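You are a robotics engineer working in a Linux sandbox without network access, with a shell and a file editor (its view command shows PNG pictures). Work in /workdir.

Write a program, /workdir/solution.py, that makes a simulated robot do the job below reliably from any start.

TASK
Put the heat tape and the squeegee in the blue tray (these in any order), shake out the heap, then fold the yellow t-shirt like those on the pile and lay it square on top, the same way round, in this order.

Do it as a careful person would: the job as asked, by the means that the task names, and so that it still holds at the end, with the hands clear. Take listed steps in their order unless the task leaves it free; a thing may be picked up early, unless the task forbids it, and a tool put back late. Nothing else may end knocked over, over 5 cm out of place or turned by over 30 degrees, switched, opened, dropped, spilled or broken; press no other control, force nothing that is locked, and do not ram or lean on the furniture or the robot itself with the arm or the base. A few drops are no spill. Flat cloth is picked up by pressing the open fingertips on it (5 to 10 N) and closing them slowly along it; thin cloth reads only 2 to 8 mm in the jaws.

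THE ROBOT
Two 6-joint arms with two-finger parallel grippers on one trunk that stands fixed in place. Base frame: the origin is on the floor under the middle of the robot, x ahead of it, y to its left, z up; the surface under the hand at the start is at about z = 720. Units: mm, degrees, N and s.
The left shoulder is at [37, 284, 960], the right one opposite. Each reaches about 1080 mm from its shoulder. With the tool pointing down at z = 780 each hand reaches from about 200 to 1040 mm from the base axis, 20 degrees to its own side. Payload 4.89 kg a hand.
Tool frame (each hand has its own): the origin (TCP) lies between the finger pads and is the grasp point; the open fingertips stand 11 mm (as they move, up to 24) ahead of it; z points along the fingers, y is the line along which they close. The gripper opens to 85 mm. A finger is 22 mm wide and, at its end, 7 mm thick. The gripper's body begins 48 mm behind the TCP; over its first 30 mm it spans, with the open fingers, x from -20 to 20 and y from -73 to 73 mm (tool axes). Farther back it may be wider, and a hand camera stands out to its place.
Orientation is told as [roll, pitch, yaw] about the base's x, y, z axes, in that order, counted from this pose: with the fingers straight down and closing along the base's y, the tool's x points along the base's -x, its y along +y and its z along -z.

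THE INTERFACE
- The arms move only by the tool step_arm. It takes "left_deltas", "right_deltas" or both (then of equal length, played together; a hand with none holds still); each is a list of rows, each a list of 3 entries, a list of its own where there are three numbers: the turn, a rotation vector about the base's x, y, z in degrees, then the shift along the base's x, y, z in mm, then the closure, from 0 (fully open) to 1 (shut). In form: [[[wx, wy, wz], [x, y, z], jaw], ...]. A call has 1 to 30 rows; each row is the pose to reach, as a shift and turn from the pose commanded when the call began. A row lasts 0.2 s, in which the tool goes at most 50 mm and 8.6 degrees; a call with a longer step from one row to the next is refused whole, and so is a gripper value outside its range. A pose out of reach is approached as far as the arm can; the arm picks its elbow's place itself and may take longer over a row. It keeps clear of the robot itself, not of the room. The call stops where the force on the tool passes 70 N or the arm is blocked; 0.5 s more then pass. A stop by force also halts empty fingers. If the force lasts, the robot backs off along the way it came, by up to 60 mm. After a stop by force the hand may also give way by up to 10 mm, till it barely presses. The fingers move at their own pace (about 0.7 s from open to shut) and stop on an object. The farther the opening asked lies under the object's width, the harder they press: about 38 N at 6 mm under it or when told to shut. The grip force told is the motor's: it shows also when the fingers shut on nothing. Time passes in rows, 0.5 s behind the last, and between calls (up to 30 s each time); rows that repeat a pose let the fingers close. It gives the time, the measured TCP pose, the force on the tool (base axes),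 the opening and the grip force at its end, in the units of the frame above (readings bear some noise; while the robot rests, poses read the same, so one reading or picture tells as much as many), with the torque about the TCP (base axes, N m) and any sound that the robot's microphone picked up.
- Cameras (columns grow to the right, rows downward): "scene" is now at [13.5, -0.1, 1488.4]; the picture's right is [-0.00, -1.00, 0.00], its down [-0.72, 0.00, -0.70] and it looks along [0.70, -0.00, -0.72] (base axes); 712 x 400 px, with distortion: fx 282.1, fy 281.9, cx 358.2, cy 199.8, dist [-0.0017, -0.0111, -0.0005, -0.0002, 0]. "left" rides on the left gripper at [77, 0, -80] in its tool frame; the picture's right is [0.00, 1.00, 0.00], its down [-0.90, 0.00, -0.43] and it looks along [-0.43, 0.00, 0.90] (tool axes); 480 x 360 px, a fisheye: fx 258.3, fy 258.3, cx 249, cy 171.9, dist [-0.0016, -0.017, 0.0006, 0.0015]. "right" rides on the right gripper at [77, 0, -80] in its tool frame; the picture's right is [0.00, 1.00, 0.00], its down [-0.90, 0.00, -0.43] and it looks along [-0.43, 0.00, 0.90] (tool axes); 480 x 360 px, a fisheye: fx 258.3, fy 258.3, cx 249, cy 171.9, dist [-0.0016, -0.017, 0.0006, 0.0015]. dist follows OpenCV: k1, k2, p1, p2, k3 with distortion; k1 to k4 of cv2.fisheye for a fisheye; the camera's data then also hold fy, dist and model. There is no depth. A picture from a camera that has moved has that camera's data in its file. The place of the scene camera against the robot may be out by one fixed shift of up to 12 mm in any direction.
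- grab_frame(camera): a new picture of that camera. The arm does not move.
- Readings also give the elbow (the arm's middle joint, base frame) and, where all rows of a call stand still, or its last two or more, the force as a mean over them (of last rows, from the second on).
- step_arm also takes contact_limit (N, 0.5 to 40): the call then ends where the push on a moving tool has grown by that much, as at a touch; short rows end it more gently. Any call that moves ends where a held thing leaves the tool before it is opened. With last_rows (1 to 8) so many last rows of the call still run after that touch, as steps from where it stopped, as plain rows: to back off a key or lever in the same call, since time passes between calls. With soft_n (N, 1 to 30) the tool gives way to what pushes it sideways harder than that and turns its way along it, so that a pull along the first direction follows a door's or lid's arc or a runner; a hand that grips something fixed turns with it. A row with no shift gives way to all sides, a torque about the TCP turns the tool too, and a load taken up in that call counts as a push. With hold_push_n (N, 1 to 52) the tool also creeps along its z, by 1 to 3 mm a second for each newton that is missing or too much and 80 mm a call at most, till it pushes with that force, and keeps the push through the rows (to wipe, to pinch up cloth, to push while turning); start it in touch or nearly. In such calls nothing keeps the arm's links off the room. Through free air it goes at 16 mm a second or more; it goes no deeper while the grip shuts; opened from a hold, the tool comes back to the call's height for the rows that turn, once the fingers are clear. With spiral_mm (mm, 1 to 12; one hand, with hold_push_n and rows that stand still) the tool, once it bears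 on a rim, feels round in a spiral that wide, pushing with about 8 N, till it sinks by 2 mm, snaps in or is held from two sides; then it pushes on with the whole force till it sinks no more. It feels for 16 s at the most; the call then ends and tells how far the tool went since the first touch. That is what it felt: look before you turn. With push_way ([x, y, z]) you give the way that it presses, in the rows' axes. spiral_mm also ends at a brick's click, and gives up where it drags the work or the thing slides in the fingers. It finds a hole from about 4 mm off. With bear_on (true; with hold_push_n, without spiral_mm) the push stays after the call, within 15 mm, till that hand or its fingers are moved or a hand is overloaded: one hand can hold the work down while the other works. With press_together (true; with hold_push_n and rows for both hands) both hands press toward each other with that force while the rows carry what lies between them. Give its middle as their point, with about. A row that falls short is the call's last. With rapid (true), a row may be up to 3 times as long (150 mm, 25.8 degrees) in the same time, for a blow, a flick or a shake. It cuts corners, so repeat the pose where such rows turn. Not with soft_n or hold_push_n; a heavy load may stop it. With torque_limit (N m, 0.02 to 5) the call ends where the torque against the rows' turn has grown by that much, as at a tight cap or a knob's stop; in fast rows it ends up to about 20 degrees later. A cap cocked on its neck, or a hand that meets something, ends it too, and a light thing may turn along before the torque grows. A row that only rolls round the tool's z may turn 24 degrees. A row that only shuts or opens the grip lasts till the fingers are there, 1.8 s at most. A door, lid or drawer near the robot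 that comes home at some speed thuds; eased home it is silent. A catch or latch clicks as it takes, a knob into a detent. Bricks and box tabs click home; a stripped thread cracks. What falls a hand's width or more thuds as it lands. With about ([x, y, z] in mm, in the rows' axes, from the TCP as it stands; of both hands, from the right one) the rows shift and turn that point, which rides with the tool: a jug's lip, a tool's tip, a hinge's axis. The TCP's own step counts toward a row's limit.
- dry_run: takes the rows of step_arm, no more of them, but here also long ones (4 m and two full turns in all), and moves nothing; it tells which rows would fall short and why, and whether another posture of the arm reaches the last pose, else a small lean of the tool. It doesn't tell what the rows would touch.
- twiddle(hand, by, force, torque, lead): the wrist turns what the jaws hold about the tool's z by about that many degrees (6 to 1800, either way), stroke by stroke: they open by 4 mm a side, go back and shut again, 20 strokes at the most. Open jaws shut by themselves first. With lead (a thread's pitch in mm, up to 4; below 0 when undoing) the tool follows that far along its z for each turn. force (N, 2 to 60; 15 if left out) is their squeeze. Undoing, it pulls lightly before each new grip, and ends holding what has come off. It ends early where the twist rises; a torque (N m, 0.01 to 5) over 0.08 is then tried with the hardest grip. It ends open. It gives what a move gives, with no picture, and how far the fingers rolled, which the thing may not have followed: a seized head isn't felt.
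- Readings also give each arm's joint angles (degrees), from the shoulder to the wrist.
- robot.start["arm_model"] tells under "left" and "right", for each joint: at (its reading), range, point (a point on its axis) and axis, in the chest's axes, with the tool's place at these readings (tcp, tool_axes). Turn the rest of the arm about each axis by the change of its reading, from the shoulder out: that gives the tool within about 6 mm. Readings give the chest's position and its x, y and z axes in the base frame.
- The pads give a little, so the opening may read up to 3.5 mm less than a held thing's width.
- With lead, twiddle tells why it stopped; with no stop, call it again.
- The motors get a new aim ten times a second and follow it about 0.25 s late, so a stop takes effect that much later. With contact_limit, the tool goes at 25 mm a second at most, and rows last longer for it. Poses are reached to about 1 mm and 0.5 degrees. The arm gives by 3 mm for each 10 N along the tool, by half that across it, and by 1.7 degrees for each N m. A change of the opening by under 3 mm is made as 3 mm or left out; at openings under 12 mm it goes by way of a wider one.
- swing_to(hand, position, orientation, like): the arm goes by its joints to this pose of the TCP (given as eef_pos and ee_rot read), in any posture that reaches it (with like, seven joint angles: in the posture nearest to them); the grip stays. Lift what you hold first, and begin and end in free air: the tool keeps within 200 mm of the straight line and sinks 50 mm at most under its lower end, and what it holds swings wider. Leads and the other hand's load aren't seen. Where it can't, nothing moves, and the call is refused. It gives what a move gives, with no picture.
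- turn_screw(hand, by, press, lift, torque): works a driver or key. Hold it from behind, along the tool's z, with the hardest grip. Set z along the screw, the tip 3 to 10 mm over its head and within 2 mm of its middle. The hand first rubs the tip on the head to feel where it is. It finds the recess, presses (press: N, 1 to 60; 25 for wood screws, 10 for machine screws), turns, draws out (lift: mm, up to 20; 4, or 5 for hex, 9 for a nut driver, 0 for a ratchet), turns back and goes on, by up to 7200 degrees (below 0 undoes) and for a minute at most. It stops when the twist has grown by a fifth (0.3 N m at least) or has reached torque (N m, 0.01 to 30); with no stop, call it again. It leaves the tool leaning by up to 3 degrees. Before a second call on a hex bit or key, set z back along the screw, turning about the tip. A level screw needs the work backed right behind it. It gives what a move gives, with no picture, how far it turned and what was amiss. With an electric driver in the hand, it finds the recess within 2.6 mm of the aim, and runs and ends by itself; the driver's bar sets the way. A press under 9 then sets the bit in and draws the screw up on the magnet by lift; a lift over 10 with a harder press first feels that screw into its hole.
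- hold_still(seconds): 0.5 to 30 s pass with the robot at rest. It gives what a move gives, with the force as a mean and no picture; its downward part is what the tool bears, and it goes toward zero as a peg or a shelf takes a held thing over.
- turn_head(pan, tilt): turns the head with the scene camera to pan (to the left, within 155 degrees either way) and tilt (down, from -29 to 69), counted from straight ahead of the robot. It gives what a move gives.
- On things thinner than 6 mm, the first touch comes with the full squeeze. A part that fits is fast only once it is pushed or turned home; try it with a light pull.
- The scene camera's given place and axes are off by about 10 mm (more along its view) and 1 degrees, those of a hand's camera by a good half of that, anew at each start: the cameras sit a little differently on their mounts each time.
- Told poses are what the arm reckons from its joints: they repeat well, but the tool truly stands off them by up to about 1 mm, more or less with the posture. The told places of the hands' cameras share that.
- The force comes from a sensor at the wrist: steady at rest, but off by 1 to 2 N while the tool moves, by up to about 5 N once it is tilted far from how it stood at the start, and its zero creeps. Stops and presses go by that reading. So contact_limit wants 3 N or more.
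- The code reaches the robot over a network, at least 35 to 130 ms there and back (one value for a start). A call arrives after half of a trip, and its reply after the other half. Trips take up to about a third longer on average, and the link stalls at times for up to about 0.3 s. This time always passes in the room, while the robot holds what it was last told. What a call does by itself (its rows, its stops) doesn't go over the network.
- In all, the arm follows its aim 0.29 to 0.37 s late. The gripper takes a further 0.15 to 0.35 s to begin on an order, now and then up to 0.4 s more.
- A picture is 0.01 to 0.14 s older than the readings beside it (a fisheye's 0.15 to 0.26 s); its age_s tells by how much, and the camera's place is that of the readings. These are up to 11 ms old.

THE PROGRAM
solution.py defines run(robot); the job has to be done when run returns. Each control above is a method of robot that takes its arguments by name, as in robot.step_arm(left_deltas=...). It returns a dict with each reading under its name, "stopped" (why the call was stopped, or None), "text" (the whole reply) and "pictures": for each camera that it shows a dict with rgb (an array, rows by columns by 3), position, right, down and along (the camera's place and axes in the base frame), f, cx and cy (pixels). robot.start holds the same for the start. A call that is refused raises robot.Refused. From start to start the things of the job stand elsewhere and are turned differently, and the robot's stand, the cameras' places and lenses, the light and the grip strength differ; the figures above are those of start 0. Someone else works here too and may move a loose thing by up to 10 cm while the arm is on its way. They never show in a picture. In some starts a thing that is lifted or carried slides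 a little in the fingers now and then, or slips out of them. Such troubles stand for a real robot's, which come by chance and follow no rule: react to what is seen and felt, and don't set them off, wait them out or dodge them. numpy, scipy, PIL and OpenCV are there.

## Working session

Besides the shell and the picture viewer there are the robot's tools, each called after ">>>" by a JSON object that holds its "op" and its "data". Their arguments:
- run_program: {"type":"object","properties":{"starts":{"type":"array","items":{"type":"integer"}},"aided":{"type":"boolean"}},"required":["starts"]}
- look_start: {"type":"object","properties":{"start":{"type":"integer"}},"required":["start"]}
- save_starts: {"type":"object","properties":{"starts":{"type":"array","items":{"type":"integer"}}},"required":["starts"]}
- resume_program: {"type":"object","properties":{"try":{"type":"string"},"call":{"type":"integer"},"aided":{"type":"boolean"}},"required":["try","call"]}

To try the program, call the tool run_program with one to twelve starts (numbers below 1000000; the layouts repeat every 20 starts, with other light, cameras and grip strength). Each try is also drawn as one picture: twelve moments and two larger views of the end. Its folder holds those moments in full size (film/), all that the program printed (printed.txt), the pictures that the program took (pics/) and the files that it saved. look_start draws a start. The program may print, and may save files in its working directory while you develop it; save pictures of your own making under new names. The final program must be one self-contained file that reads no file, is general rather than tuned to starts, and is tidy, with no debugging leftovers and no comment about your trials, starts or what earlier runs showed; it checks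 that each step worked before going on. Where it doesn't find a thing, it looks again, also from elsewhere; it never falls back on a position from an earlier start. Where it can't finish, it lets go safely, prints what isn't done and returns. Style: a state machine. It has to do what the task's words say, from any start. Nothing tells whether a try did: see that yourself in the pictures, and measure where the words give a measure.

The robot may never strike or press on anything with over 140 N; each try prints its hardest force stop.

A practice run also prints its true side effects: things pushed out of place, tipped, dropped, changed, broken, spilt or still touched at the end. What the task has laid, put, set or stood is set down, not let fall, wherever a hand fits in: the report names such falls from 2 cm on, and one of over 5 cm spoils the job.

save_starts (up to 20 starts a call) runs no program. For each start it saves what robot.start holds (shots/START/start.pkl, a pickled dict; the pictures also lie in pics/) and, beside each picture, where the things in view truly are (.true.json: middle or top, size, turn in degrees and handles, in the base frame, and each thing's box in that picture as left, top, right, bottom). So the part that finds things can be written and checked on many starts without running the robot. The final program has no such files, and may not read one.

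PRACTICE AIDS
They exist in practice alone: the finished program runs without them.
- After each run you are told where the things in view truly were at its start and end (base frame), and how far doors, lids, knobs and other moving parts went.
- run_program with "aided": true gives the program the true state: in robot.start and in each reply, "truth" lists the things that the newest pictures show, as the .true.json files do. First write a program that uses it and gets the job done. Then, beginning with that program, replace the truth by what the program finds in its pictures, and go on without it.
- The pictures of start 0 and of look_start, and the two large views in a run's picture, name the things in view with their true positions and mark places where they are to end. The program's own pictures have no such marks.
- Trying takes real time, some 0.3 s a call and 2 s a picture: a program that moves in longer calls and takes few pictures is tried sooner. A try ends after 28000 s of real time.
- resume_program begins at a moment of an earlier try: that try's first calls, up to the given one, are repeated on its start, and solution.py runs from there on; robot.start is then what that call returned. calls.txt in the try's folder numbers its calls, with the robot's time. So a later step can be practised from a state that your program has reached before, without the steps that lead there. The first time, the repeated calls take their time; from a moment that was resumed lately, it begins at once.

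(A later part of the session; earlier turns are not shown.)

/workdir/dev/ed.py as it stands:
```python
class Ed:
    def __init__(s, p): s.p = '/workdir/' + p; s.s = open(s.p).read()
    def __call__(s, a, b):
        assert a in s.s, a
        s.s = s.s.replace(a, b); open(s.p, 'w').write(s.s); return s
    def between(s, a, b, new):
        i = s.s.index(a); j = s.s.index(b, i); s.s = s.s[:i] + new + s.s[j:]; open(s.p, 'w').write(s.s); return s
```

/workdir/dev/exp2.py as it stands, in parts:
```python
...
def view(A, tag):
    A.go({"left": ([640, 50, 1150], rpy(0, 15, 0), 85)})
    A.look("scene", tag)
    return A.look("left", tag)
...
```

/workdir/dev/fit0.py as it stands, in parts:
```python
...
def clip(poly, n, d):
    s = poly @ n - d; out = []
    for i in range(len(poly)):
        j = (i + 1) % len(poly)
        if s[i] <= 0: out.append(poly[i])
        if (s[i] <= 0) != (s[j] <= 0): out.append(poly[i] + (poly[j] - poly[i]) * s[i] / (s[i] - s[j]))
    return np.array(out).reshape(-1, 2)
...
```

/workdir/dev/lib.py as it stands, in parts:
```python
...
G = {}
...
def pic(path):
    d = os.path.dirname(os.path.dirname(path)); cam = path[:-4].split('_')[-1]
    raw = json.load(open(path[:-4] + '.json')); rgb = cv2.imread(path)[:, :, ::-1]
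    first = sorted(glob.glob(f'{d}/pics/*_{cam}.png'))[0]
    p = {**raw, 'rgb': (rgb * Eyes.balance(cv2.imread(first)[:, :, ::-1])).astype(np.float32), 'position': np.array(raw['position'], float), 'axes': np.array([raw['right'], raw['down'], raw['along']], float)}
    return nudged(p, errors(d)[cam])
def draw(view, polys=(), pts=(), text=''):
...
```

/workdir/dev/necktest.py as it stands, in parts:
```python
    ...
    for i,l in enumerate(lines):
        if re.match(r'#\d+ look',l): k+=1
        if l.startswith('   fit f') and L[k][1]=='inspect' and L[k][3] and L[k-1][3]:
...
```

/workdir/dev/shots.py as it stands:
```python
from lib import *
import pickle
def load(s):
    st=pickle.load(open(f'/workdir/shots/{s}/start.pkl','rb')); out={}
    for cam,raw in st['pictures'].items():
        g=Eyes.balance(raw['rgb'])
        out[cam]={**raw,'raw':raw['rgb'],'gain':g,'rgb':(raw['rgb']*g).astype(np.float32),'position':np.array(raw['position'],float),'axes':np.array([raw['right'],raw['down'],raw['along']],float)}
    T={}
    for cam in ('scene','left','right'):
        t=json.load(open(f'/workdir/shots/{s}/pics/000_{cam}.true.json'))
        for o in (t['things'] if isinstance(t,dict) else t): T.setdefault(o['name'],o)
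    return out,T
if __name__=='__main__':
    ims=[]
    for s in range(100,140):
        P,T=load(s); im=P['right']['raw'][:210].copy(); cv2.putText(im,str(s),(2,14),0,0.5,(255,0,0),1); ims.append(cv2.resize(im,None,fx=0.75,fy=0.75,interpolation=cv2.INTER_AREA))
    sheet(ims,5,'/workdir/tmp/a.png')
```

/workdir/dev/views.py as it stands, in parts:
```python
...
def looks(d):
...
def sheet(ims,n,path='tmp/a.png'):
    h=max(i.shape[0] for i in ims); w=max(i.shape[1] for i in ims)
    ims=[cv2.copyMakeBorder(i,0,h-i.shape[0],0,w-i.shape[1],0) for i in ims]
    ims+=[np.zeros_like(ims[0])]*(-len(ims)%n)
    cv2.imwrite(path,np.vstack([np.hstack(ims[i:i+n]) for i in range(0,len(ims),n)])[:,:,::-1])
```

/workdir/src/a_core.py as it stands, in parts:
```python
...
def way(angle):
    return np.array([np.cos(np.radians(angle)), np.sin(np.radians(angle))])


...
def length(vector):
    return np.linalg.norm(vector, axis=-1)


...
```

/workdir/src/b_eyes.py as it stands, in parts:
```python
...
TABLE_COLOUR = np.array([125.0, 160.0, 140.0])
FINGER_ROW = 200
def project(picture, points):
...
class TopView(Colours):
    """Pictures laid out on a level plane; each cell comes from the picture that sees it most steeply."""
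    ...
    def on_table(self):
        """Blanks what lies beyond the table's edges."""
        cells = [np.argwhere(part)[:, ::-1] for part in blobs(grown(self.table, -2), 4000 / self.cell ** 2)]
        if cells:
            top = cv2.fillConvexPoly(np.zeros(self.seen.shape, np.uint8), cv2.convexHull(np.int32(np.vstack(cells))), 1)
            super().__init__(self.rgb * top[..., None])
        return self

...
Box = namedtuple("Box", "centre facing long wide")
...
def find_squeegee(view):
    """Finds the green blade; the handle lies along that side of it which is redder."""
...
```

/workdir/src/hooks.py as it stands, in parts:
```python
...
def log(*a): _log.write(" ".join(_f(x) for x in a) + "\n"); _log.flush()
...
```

View /workdir/tmp/a.png

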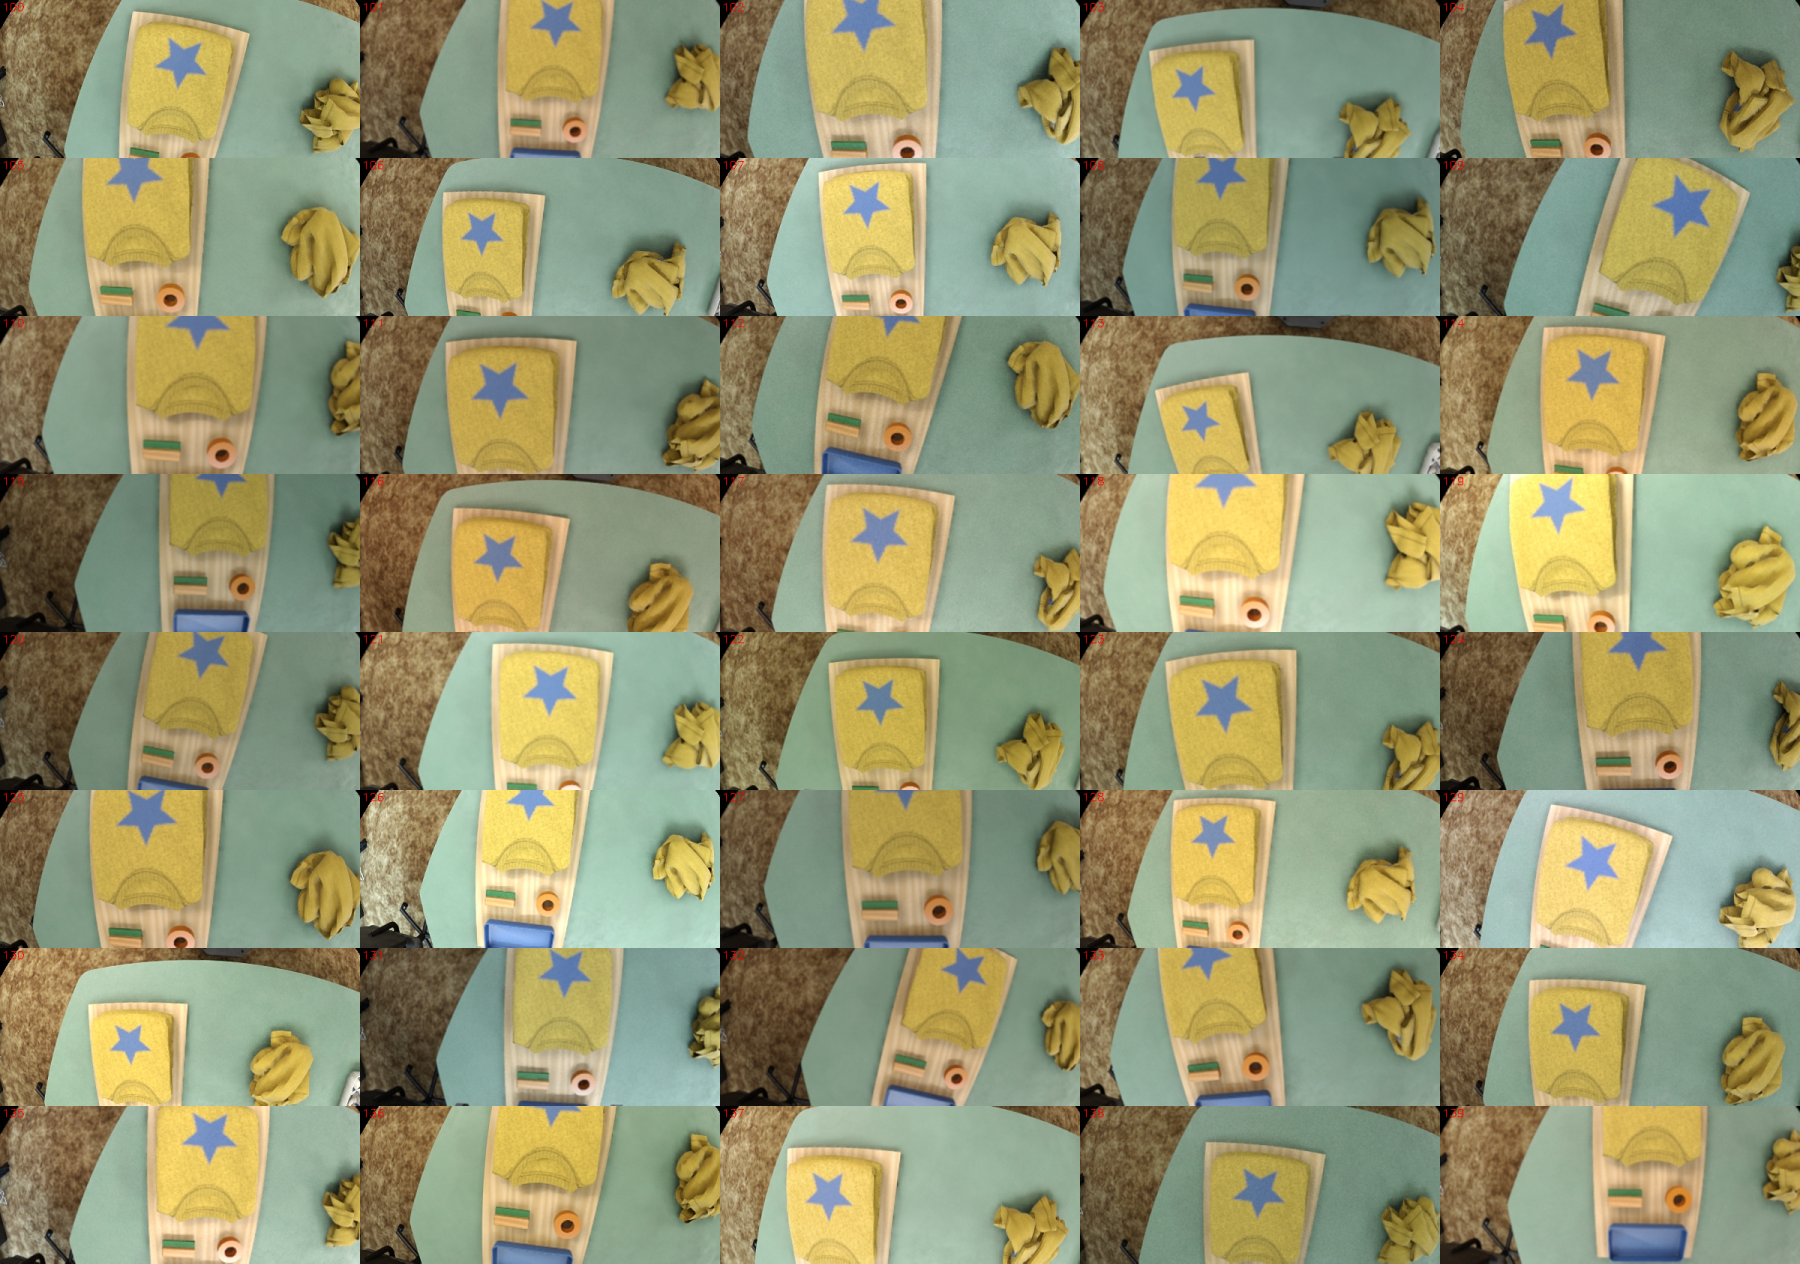

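```bash
cd /workdir/dev && cat > colstat.py <<'EOF'
from shots import *
S=list(range(20))+list(range(100,140))
def sample(p,pts):
    u,v,ok=project(p,np.asarray(pts,float)[None]); 
    if ok.mean()<0.7: return None
    return np.median(cv2.remap(p['raw'].astype(np.float32),u,v,cv2.INTER_LINEAR)[ok],0)
rows=[]
for s in S:
    P,T=load(s); b=T['shirt board']
    for cam in('left','right'):
        p=P[cam]
        v=TopView([{**p,'rgb':p['raw'].astype(np.float32)}],720,(650,0),(230,260),6.0)
        sh=np.array(T['yellow t-shirt']['centre'][:2])
        m=v.seen&(length(v.xy-sh)>170)&(v.xy[...,1]>-200)&(v.xy[...,1]<240)
        if m.sum()<50: print(s,cam,'no table'); continue
        c=np.median(v.rgb[m],0); est=TABLE_COLOUR/p['gain']
        rows.append((s,cam,c,est))
        e=np.abs(est/est[1]-c/c[1]).max()
        if e>0.015: print(s,cam,c.round(),est.round(),'err %.3f'%e)
C=np.array([r[2] for r in rows]); print('g',C[:,1].min(),C[:,1].max(),'r/g',(C[:,0]/C[:,1]).min(),(C[:,0]/C[:,1]).max(),'b/g',(C[:,2]/C[:,1]).min(),(C[:,2]/C[:,1]).max(),'b/r',(C[:,2]/C[:,0]).min(),(C[:,2]/C[:,0]).max())
EOF
python3 colstat.py
```

```text
2 right [150. 175. 157.] [162. 187. 172.] err 0.022Traceback (most recent call last):
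  File "/workdir/dev/colstat.py", line 9, in <module>
    P,T=load(s); b=T['shirt board']
                   ~^^^^^^^^^^^^^^^
KeyError: 'shirt board'
```

```bash
cd /workdir/dev && sed -i "s/; b=T\['shirt board'\]//" colstat.py && python3 colstat.py
```

```text
2 right [150. 175. 157.] [162. 187. 172.] err 0.022
9 left [110. 149. 140.] [115. 153. 144.] err 0.015
9 right [ 97. 127. 116.] [105. 134. 124.] err 0.017
11 right [109. 132. 110.] [116. 139. 118.] err 0.018
12 right [120. 146. 127.] [133. 159. 142.] err 0.024
15 right [115. 147. 136.] [123. 154. 144.] err 0.019
16 right [145. 175. 158.] [137. 170. 153.] err 0.020
19 left [120. 153. 141.] [119. 149. 140.] err 0.015
109 right [117. 152. 142.] [123. 156. 148.] err 0.018
110 right [120. 142. 125.] [123. 145. 130.] err 0.019
115 right [117. 142. 129.] [115. 142. 126.] err 0.017
132 right [138. 159. 141.] [129. 153. 133.] err 0.026
134 right [126. 153. 135.] [130. 155. 138.] err 0.016
g 124.731445 214.4082 r/g 0.73627174 0.9189565 b/g 0.8051368 0.9698549 b/r 0.9186209 1.2687455
```

```bash
cd /workdir/dev && python3 - <<'EOF'
from ed import Ed
e=Ed('/workdir/src/b_eyes.py')
e("""        pixels = rgb.reshape(-1, 3).astype(float)
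        red, green, blue = pixels.T
        table = (green > 80) & (green > 1.08 * red) & (green > blue) & (blue > 0.9 * red)
""","""        pixels = rgb[:FINGER_ROW].reshape(-1, 3).astype(float)
        red, green, blue = pixels.T
        table = (green > 70) & (green > 1.02 * red) & (green > 0.96 * blue) & (blue > 0.84 * red)
""")
EOF
python3 colstat.py; cat views.py | head -50; cat > tapes.py <<'EOF'
from shots import *
ims=[]
for s in list(range(20))+list(range(100,140)):
    P,T=load(s)
    if 'heat tape' not in T or 'squeegee' not in T: continue
    c=(np.array(T['heat tape']['centre'][:2])+T['squeegee']['centre'][:2])/2
    v=TopView([P['right']],745,c,(45,105),0.8)
    if v.seen.mean()<0.85: continue
    a=draw(v,text=str(s)); r=np.clip(v.redness*600,0,255).astype(np.uint8)[::-1,::-1]
    ims.append(np.vstack([a,np.dstack([r]*3)]))
sheet(ims,7,'/workdir/tmp/a.png'); print(len(ims))
EOF
python3 tapes.py
```

```text
2 right [150. 175. 157.] [162. 187. 172.] err 0.022
9 left [110. 149. 140.] [115. 153. 144.] err 0.015
9 right [ 97. 127. 116.] [105. 134. 124.] err 0.017
11 right [109. 132. 110.] [116. 139. 118.] err 0.018
12 right [120. 146. 127.] [133. 159. 142.] err 0.024
15 right [115. 147. 136.] [123. 154. 144.] err 0.019
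16 right [145. 175. 158.] [137. 170. 153.] err 0.020
19 left [120. 153. 141.] [119. 149. 140.] err 0.015
109 right [117. 152. 142.] [123. 156. 148.] err 0.018
110 right [120. 142. 125.] [123. 145. 130.] err 0.019
115 right [117. 142. 129.] [115. 142. 126.] err 0.017
132 right [138. 159. 141.] [129. 153. 133.] err 0.026
134 right [126. 153. 135.] [130. 155. 138.] err 0.016
g 124.731445 214.4082 r/g 0.73627174 0.9189565 b/g 0.8051368 0.9698549 b/r 0.9186209 1.2687455
import sys,re,glob; sys.path.insert(0,'/workdir/dev')
from cam import *
def looks(d):
    out=[]; L=open(d+'/log.txt').read().split('\n')
    for i,l in enumerate(L):
        m=re.match(r'#(\d+) look (\w+) ?(.*)',l)
        if m:
            tr=None
            if L[i+1].startswith('   truth'):
                v=[int(x) for x in re.findall(r'-?\d+',L[i+1].split('open')[0])]; tr=np.array(v).reshape(5,3)
            out.append([m.group(2),m.group(3),tr,None])
    for cam in ('scene','left','right'):
        fs=sorted(glob.glob(f'{d}/pics/*_{cam}.png'))[1:]
        for o,f in zip([o for o in out if o[0]==cam],fs): o[3]=f
    return out
def tile(o,res=1.6,box=(380,1000,-240,340),z=724):
    p=load(o[3]); im=ortho(p,z,*box,res=res).copy()
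    if o[2] is not None:
        for k,(q,n) in enumerate(zip(o[2],'HHSSN')):
            c=(int((box[3]-q[1])/res),int((box[1]-q[0])/res)); cv2.circle(im,c,2,(255,0,0),-1); cv2.putText(im,n,(c[0]+3,c[1]),0,0.4,(255,0,0),1)
    cv2.putText(im,o[3].split('/')[1]+' '+o[3][-12:-4]+' '+o[1],(2,12),0,0.4,(0,0,0),1)
    return im
def sheet(ims,n,path='tmp/a.png'):
    h=max(i.shape[0] for i in ims); w=max(i.shape[1] for i in ims)
    ims=[cv2.copyMakeBorder(i,0,h-i.shape[0],0,w-i.shape[1],0) for i in ims]
    ims+=[np.zeros_like(ims[0])]*(-len(ims)%n)
    cv2.imwrite(path,np.vstack([np.hstack(ims[i:i+n]) for i in range(0,len(ims),n)])[:,:,::-1])
18Traceback (most recent call last):
  File "<stdin>", line 2, in <module>
  File "/workdir/dev/ed.py", line 2, in __init__
    def __init__(s, p): s.p = '/workdir/' + p; s.s = open(s.p).read()
                                                     ~~~~^^^^^
FileNotFoundError: [Errno 2] No such file or directory: '/workdir//workdir/src/b_eyes.py'
```

View /workdir/tmp/a.png

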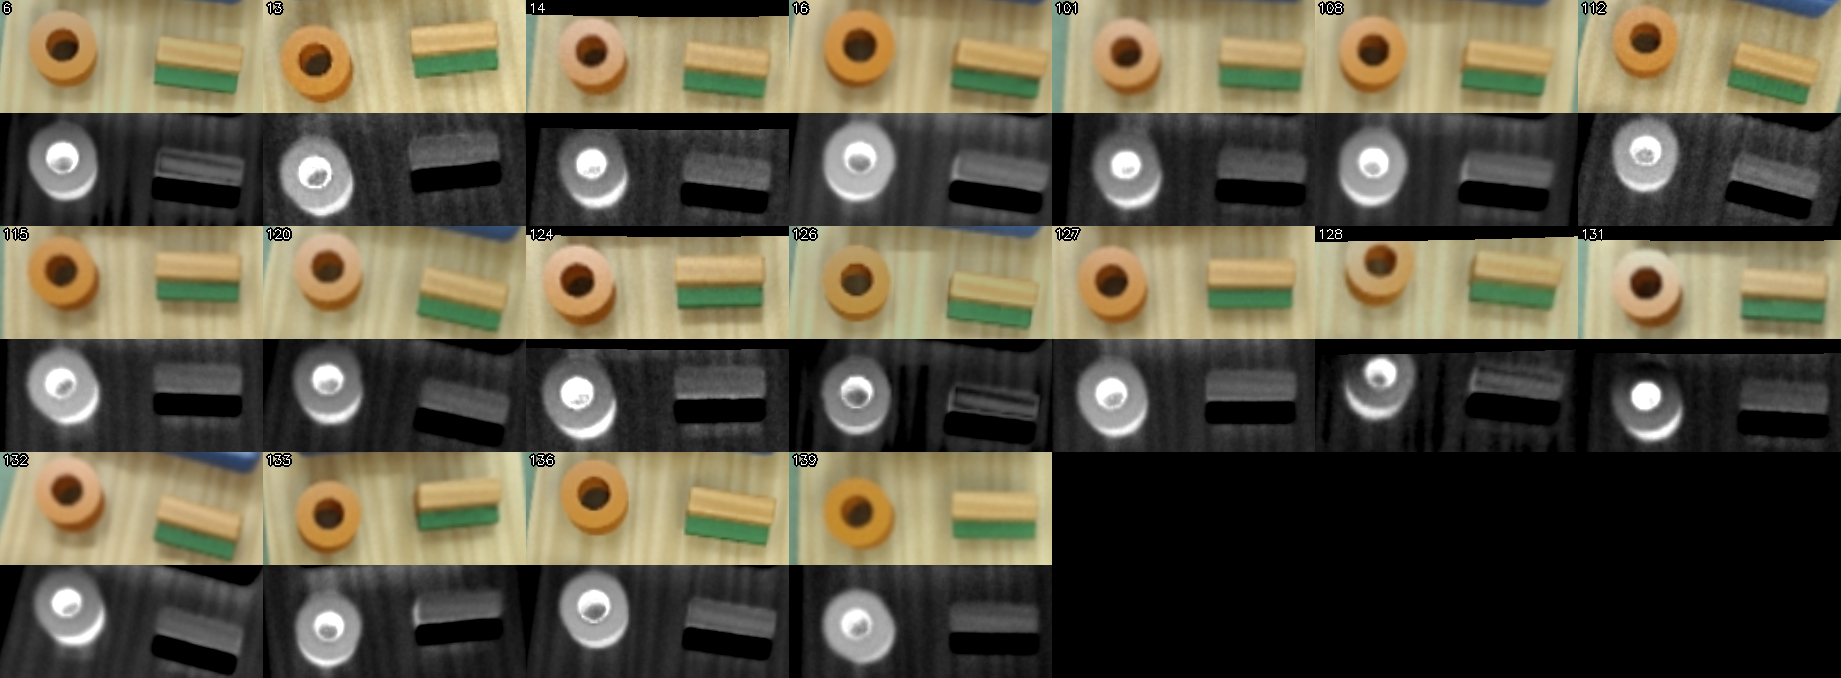

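```bash
cd /workdir/dev && python3 - <<'EOF'
from ed import Ed
e=Ed('src/b_eyes.py')
e("""        pixels = rgb.reshape(-1, 3).astype(float)
        red, green, blue = pixels.T
        table = (green > 80) & (green > 1.08 * red) & (green > blue) & (blue > 0.9 * red)
""","""        pixels = rgb[:FINGER_ROW].reshape(-1, 3).astype(float)
        red, green, blue = pixels.T
        table = (green > 70) & (green > 1.02 * red) & (green > 0.96 * blue) & (blue > 0.84 * red)
""")
EOF
python3 colstat.py | tail -12; grep -h found ../runs/015_start4/log.txt ../runs/015_start0/log.txt | cut -c1-170 | head -24; cat > closeups.py <<'EOF'
from lib import *
def cases(runs):
    """yields (dir, thing, pictures of the survey, close-up, truth centre) from the logs"""
    for d in runs:
        if not os.path.exists(d+'/log.txt'): continue
        Ls=looks(d); k=0; pend=[]
        for l in open(d+'/log.txt'):
            if re.match(r'#\d+ look',l): pend.append(Ls[k]); k+=1
            m=re.match(r'   found (heat tape|squeegee|tray) \(\[(.*?)\] (\S+) .*?\[\(\[(.*?)\], (\S+)\)',l)
            if m and len(pend)>=3 and pend[-1][3]: yield d,m.group(1),[o[3] for o in pend[-3:]],np.array(eval(m.group(4))),float(m.group(5)),np.array(eval(m.group(2)))
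            if l.startswith('   found') or l.startswith('=='): pend=[]
if __name__=='__main__':
    ims=[]; seen=set()
    for d,name,P,c,yaw,est in cases(sorted(glob.glob('/workdir/runs/01[245]_*'))):
        key=(d.split('_start')[1],c[2]>741)
        if name!='heat tape' or key in seen: continue
        seen.add(key)
        v=TopView([pic(P[-1])],c[2]+10,c[:2],(45,45),0.7)
        a=draw(v,pts=[(c,'')],text=d[-11:].replace('start','')); r=np.clip(v.redness*500,0,255).astype(np.uint8)[::-1,::-1]
        ims.append(np.vstack([a,np.dstack([r]*3)]))
    sheet(ims,12,'/workdir/tmp/a.png'); print(len(ims))
EOF
python3 closeups.py
```

```text
8 right [112. 140. 126.] [109. 137. 120.] err 0.022
10 left [161. 192. 176.] [151. 179. 161.] err 0.016
11 left [127. 155. 131.] [118. 146. 121.] err 0.020
12 right [120. 146. 127.] [130. 157. 139.] err 0.016
16 right [145. 175. 158.] [134. 168. 150.] err 0.028
108 right [120. 149. 141.] [114. 143. 133.] err 0.015
112 right [128. 152. 135.] [124. 149. 130.] err 0.017
115 right [117. 142. 129.] [111. 136. 120.] err 0.022
132 right [138. 159. 141.] [127. 149. 129.] err 0.021
g 124.731445 214.4082 r/g 0.73627174 0.9189565 b/g 0.8051368 0.9698549 b/r 0.9186209 1.2687455
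   found tray ([846.0, -338.6] 91.1 169.4 85.3) (((846.0 -338.0 744.0) -89.0))
   found tray ([846.0, -338.4] 91.1 169.1 85.5) (((846.0 -338.0 744.0) -89.0))
   found tray ([845.6, -338.2] 91.1 168.8 85.1) (((846.0 -338.0 744.0) -89.0))
   found tray ([846.0, -338.5] 91.1 169.0 85.5) (((846.0 -338.0 744.0) -89.0))
   found tray ([845.7, -338.5] 91.1 169.0 85.0) (((846.0 -338.0 744.0) -89.0))
   found tray ([846.1, -338.1] 91.1 169.6 85.5) (((846.0 -338.0 744.0) -89.0))
   found tray ([845.9, -338.5] 91.1 169.0 85.2) (((846.0 -338.0 744.0) -89.0))
   found heat tape ([740.1, -283.2] 137.5 49.0 42.5) (((745.0 -280.0 739.0) -89.0))
   found tray ([846.0, -338.3] 91.1 169.5 85.4) (((846.0 -338.0 744.0) -89.0))
   found tray ([845.9, -338.4] 91.0 169.3 85.6) (((846.0 -338.0 744.0) -89.0))
   found tray ([843.0, -410.2] 78.0 170.7 86.7) (((842.0 -410.0 744.0) -102.0))
   found heat tape ([758.5, -331.1] 45.0 57.6 56.9) (((756.0 -330.0 739.0) -102.0))
   found tray ([843.1, -409.6] 78.0 170.6 86.6) (((842.0 -410.0 744.0) -102.0))
   found heat tape ([851.0, -376.9] 153.4 59.3 57.0) (((848.0 -377.0 743.0) -102.0))
   found squeegee ([734.0, -438.2] 77.8 65.2 12.8) (((734.0 -438.0 740.0) -102.0))
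   found tray ([842.8, -410.0] 78.0 170.6 86.6) (((842.0 -410.0 744.0) -102.0))
   found heat tape ([851.6, -376.8] 45.0 58.7 58.3) (((848.0 -377.0 743.0) -102.0))
   found squeegee ([748.3, -436.4] 78.2 65.3 10.4) (((747.0 -436.0 740.0) -102.0))
   found tray ([843.0, -410.0] 77.9 170.6 86.6) (((842.0 -410.0 744.0) -102.0))
   found heat tape ([851.5, -376.6] 148.0 59.3 57.5) (((848.0 -377.0 743.0) -102.0))
   found squeegee ([728.3, -431.8] 78.1 65.0 10.3) (((728.0 -431.0 740.0) -102.0))
   found tray ([843.3, -409.9] 78.0 170.7 86.7) (((842.0 -410.0 744.0) -102.0))
   found heat tape ([851.2, -377.2] 149.0 59.3 57.7) (((848.0 -377.0 743.0) -102.0))
   found tray ([843.2, -410.1] 78.0 171.0 86.8) (((842.0 -410.0 744.0) -102.0))Traceback (most recent call last):
  File "/workdir/dev/closeups.py", line 21, in <module>
    sheet(ims,12,'/workdir/tmp/a.png'); print(len(ims))
    ~~~~~^^^^^^^^^^^^^^^^^^^^^^^^^^^^^
  File "/workdir/dev/views.py", line 24, in sheet
    h=max(i.shape[0] for i in ims); w=max(i.shape[1] for i in ims)
ValueError: max() iterable argument is empty
```

View /workdir/tmp/a.png

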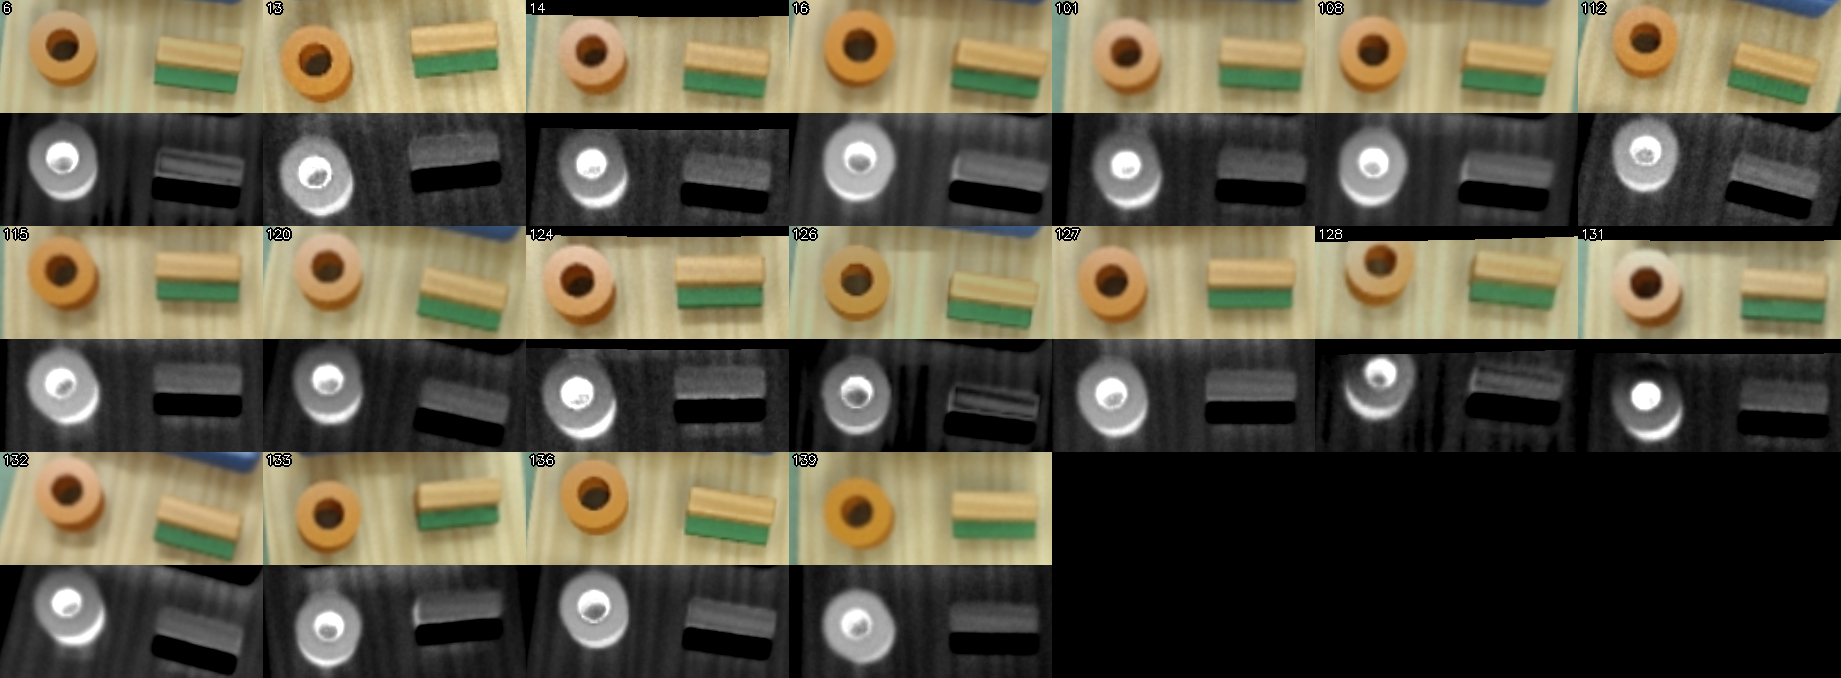

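```bash
cd /workdir/dev && python3 - <<'EOF'
s=open('closeups.py').read()
s=s.replace(r"""\(\[(.*?)\] (\S+) .*?\[\(\[(.*?)\], (\S+)\)'""", r"""\(\[(.*?)\] (\S+) .*?\(\(\((.*?)\) (\S+?)\)'""").replace("np.array(eval(m.group(4)))","np.array(m.group(4).split(),float)")
open('closeups.py','w').write(s)
EOF
python3 closeups.py
```

```text
33
```

View /workdir/tmp/a.png

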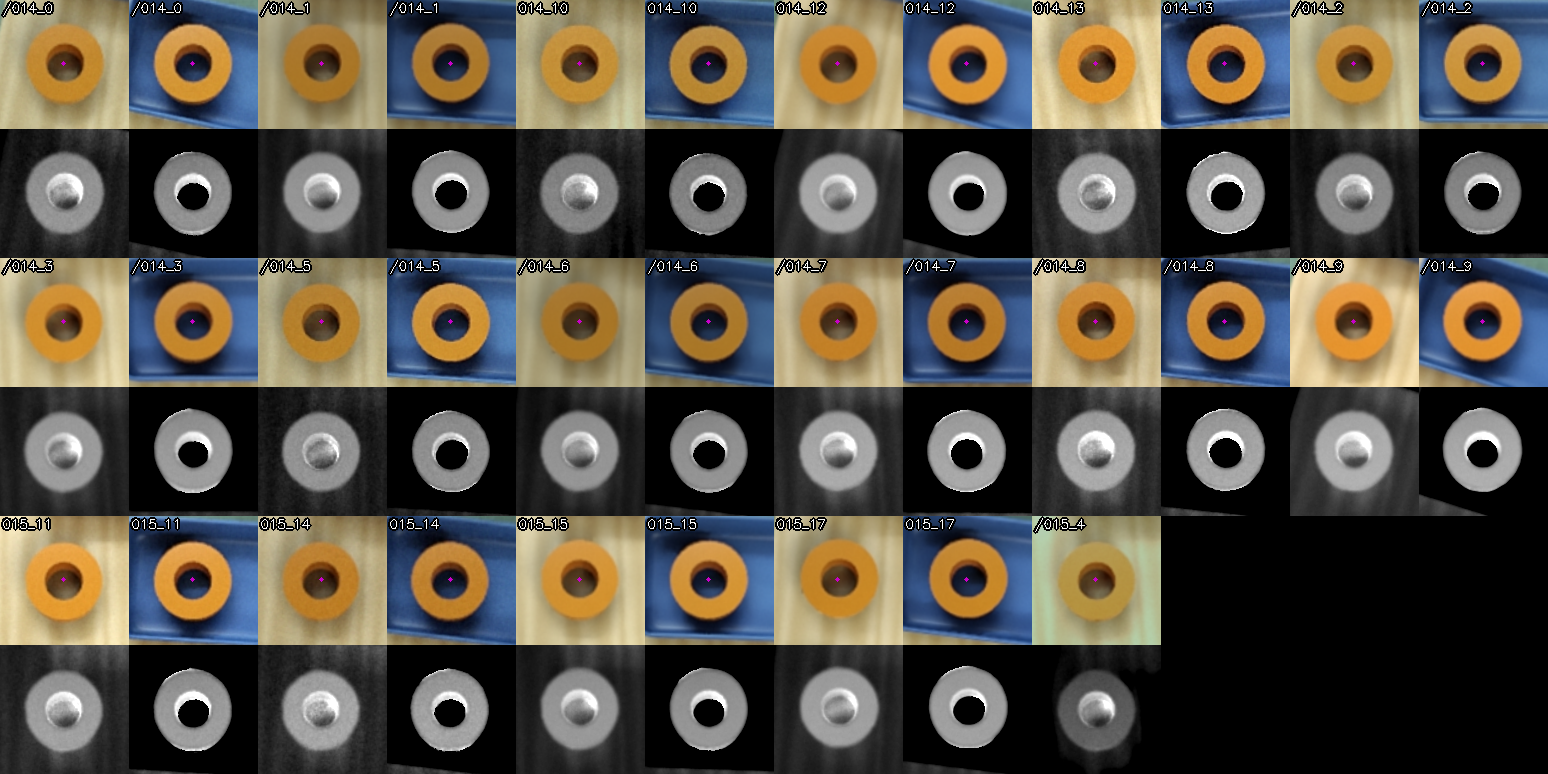

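```bash
cd /workdir/dev && python3 - <<'EOF'
from ed import Ed
e=Ed('src/b_eyes.py')
e.between("def find_tape(view):","def find_squeegee(view):",'''def ring_mean(view, image, inner, outer):
    """The mean of the image over a ring round each cell."""
    cells = int(outer / view.cell)
    radius = np.hypot(*np.mgrid[-cells:cells + 1, -cells:cells + 1]) * view.cell
    ring = (radius >= inner) & (radius <= outer)
    return cv2.filter2D(image, -1, np.float32(ring / ring.sum()))


def find_tape(view):
    """Finds a roll that is redder than what lies round it and has a dark hole."""
    red, redness = view.rgb[..., 0], np.maximum(view.redness, 0)
    hole = np.maximum(1 - ring_mean(view, red, 0, 12) / (ring_mean(view, red, 14, 24) + 1), 0)
    score = hole * (ring_mean(view, redness, 0, 25) - ring_mean(view, redness, 31, 38))
    best = np.unravel_index(score.argmax(), score.shape)
    global SCORE; SCORE = score
    return Box(view.xy[best], 0.0, 54.0, 54.0) if score[best] > 0.0 else None


''')
EOF
sed -n '/^def ring_mean/,/^def find_squeegee/p' ../src/b_eyes.py | tail -8; cat > tapetest.py <<'EOF'
from closeups import *
from shots import load
import lib
def test(tag,v,c):
    b=find_tape(v); S=lib.G['SCORE']; d=length(v.xy-c[:2]); 
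    return tag,S[d<15].max(),S[d>45].max() if (d>45).any() else 0,length(v.xy[np.unravel_index(np.where(d<15,S,-1).argmax(),S.shape)]-c[:2]), v.xy[np.unravel_index(np.where(d>45,S,-1).argmax(),S.shape)]
R={'survey':[],'close':[],'shot':[]}; seen=set()
for d,name,P,c,yaw,est in cases(sorted(glob.glob('/workdir/runs/01[45]_*'))):
    key=(d,c[2]>741)
    if name!='heat tape' or key in seen: continue
    seen.add(key); P=[pic(p) for p in P]
    if P[0]['position'][2]>1050: R['survey'].append(test(d[-11:]+str(key[1]),TopView(P[:2],750,(730,P[1]['position'][1]),(400,400),1.5).on_table(),c))
    R['close'].append(test(d[-11:]+str(key[1]),TopView(P[2:],750,c[:2],(70,70),0.5),c))
for s in list(range(20))+list(range(100,140)):
    P,T=load(s)
    if 'heat tape' not in T: continue
    c=np.array(T['heat tape']['centre']); v=TopView([P['right']],750,(730,-200),(400,500),1.5).on_table()
    if v.seen[length(v.xy-c[:2])<38].all(): R['shot'].append(test(str(s),v,c))
    else:
        find_tape(v); S=lib.G['SCORE']; d=length(v.xy-c[:2]); R['shot'].append((str(s),1,S[d>45].max(),0,v.xy[np.unravel_index(np.where(d>45,S,-1).argmax(),S.shape)]))
for k,r in R.items():
    print(k,len(r),'weakest',[(t,round(float(a),3)) for t,a,b,e,w in sorted(r,key=lambda x:x[1])[:4]])
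    print('   false',[(t,round(float(b),3),w.round().tolist()) for t,a,b,e,w in sorted(r,key=lambda x:-x[2])[:4]])
    print('   error',[(t,round(float(e),1)) for t,a,b,e,w in sorted(r,key=lambda x:-x[3])[:4]])
EOF
python3 tapetest.py
```

```text
    hole = np.maximum(1 - ring_mean(view, red, 0, 12) / (ring_mean(view, red, 14, 24) + 1), 0)
    score = hole * (ring_mean(view, redness, 0, 25) - ring_mean(view, redness, 31, 38))
    best = np.unravel_index(score.argmax(), score.shape)
    global SCORE; SCORE = score
    return Box(view.xy[best], 0.0, 54.0, 54.0) if score[best] > 0.0 else None


def find_squeegee(view):
survey 47 weakest [('/015_start4False', 0.095), ('/014_start2False', 0.11), ('015_start11False', 0.119), ('015_start12True', 0.123)]
   false [('015_start14False', 0.039, [704.0, -8.0]), ('015_start11False', 0.026, [680.0, -33.0]), ('015_start14True', 0.022, [705.0, -9.0]), ('/014_start5False', 0.02, [720.0, 50.0])]
   error [('/015_start4False', 3.9), ('015_start11False', 3.5), ('/015_start7True', 3.4), ('015_start14True', 3.2)]
close 47 weakest [('/015_start4False', 0.096), ('014_start10False', 0.134), ('/014_start5False', 0.135), ('/015_start2False', 0.135)]
   false [('/014_start9True', 0.006, [901.0, -312.0]), ('/015_start8False', 0.004, [818.0, -406.0]), ('/014_start8False', 0.004, [818.0, -406.0]), ('015_start11False', 0.003, [832.0, -391.0])]
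   error [('/015_start4False', 2.1), ('015_start11False', 2.0), ('014_start13False', 1.8), ('015_start14False', 1.8)]
shot 60 weakest [('126', 0.094), ('132', 0.099), ('101', 0.101), ('6', 0.116)]
   false [('16', 0.041, [704.0, -7.0]), ('11', 0.037, [678.0, -25.0]), ('14', 0.034, [700.0, -20.0]), ('131', 0.033, [674.0, -37.0])]
   error [('101', 13.0), ('126', 9.2), ('139', 8.8), ('108', 7.8)]
```

```bash
cd /workdir && cat src/x3.py | cut -c1-220; cat dev/var.py | head -30; grep -h "note" runs/014_start*/log.txt | head -60 | tr '\n' ' '
```

```text
class Enough(Exception): pass
VAR = {  # shoulder, flare (hang, mid, end), squeeze, nod out, lean, wiggle
 "base": dict(), "flare35": dict(flare=(35, 35, 0)), "flare60": dict(flare=(60, 45, 0)), "flareK": dict(flare=(30, 30, 30)),
 "lean5": dict(lean=5), "squeeze": dict(squeeze=50), "wide": dict(sh=(60., 155), flare=(20, 20, 0)), "hem": dict(hem=True),
 "lean60": dict(lean=55), "flareN": dict(flare=(-35, -35, 0)), "wiggle": dict(wiggle=55), "flsq": dict(flare=(40, 40, 0), squeeze=35, sh=(42., 128))}
def frames_for(v, end, span, drop):
    f0, f1, f2 = v.get("flare", (0, 0, 0)); q = v.get("squeeze", 0); lean = v.get("lean", 35); w = v.get("wiggle", 0)
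    path = [(drop + 90, drop + 25, f0, 0, 0), (drop + 70, drop - 15, f0, 0, 0), (drop - 10, drop - 40, f0, 0, 0), (180, 155, f0, 0, 0), (70, 55, f1, q, 0)]
    if w: path += [(50, 30, 0, 0, w), (25, 30, 0, 0, -w)]
    if q: path += [(40, 28, f1, q, 0)]
    path += [(0, 18, f2, 0, 0)]
    out = []
    for to_go, h, fl, sq, dy in path:
        nod = v.get("nod", 0) * (h > 40)
        out.append({hand: Pose.with_tips(at(end + (to_go, dy + side * (span / 2 - sq)), TABLE + h), -side * (90 + fl), (lean, side * nod)) for hand, side in SIDE.items()})
    return out
def setup(job, sid, spy):
    k = {0: 0, 1: 1, 2: 2, 3: 3, 5: 4, 6: 5, 7: 6, 8: 7, 9: 8, 10: 9, 12: 10, 13: 11}.get(sid, 0)
    names = list(VAR); todo = [names[(k + 5 * i) % 12] for i in range(6)]; cur = {}
    old_inspect, old_sh, old_shake = Job.inspect, Job.lay_by_shoulders, Job.shake
    def lay_by_hem(self):
        _S["stage"] = "lay_by_hem"; log("== lay_by_hem t=%.0f" % self.arms.reading["time_s"])
        box = self.find_spine(); held = 25
        self.pinch(self.end_grips(box, Bite(36., 26., 14., 3.), 265))
        self.arms.move(Leg(bar(at((720, self.middle), 950), 265)), Leg(bar(at((560, self.middle), 1200), 265)))
        self.shake(HANDS); snap(self, "hang " + cur["n"]); x = self.near + 45 + 420
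        self.arms.move(*[Leg(bar(at((x - g, self.middle), TABLE + h), 265, 0, (l, 0)), 180) for g, h, l in ((430, 440, 0), (410, 400, 0), (360, 350, 0), (60, 50, 12), (0, 18, 12))])
        self.let_go(HANDS); return self.inspect
    def inspect(self):
        nxt = old_inspect(self); t = self.arms.reading["time_s"]
        if nxt.__name__ in ("shake_heap", "shake_by_corner") and t > 430: raise Enough
        if nxt.__name__ == "fold_side" and todo and t < 480: nxt = self.lay_by_shoulders; flat = True
        else: flat = False
        if nxt.__name__ == "lay_by_shoulders":
            n = todo.pop(0) if todo and (flat or todo[0] not in ("hem", "wide")) else "base"; cur.update(n=n, v=VAR[n]); log("note", n)
            globals()["SHOULDER"] = np.array(VAR[n].get("sh", (36., 115)))
            if n == "hem": return lambda: lay_by_hem(self)
        return nxt
    def shoulder_frames(self, end, span, drop):
        globals()["SHOULDER"] = np.array((36., 115)); fr = frames_for(cur["v"], end, span, drop)
        self.arms.move(Leg({h: p._replace(pos=at((620, p.pos[1]), p.pos[2] + 30), lean=(0., p.lean[1])) for h, p in fr[0].items()}))
        old_shake(self, HANDS); snap(self, "hang " + cur["n"]); return fr
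    Job.inspect, Job.shoulder_frames = inspect, shoulder_frames
    Job.shake = lambda self, hands: None if _S["stage"] == "lay_by_shoulders" else old_shake(self, hands)
    def limit(self):
        if self.arms.reading["time_s"] > 560: raise Enough
    _wrap(Job, "recover", limit)
from lib import *
run=sys.argv[1]; want=sys.argv[2].split(',')
ims=[]
for d in sorted(glob.glob(f'/workdir/runs/{run}_start*'), key=lambda d:int(d.split('start')[1])):
    s=d.split('start')[1]
    L=[o for o in looks(d) if o[3]]
    for i,o in enumerate(L):
        if o[1].startswith('hang ') and o[1][5:] in want and i+2<len(L) and L[i+1][1]=='inspect':
            a,b=L[i+1],L[i+2]
            v=TopView([pic(a[3]),pic(b[3])],724,(650,30),(280,280),1.6)
            ims.append((want.index(o[1][5:]),draw(v,text=f'{s} {o[1][5:]} top {"" if a[2] is None else ""}')))
ims=[i for _,i in sorted(ims,key=lambda t:t[0])]
sheet(ims,int(sys.argv[3]) if len(sys.argv)>3 else 5,'/workdir/tmp/a.png'); print(len(ims))
note base note squeeze note flareN note flare60 note hem note base note squeeze note wiggle note flareK note lean60 note flare35 note wide note flsq note flsq note lean5 note flare60 note hem note base note squeeze note wiggle note flareK note flareK note lean60 note lean5 note flareN note flare60 note hem note squeeze note wiggle note flareK note lean60 note flare35 note base note wide note flsq note lean5 note base 
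```

```bash
cd /workdir/dev && python3 - <<'EOF'
from ed import Ed
e=Ed('src/b_eyes.py')
e("    global SCORE; SCORE = score\n","")
e("if score[best] > 0.0 else None","if score[best] > 0.055 else None")
e("    return blade._replace(centre=blade.centre + 11 * side * way(blade.facing + 90))","    return Box(blade.centre + 11 * side * way(blade.facing + 90), blade.facing, 70.0, 36.0)")
e("        self.orange = (self.redness > 0.17) & (blue < green)\n","")
EOF
python3 var.py 014 base,flareK,hem,flare35 6
```

```text
13
```

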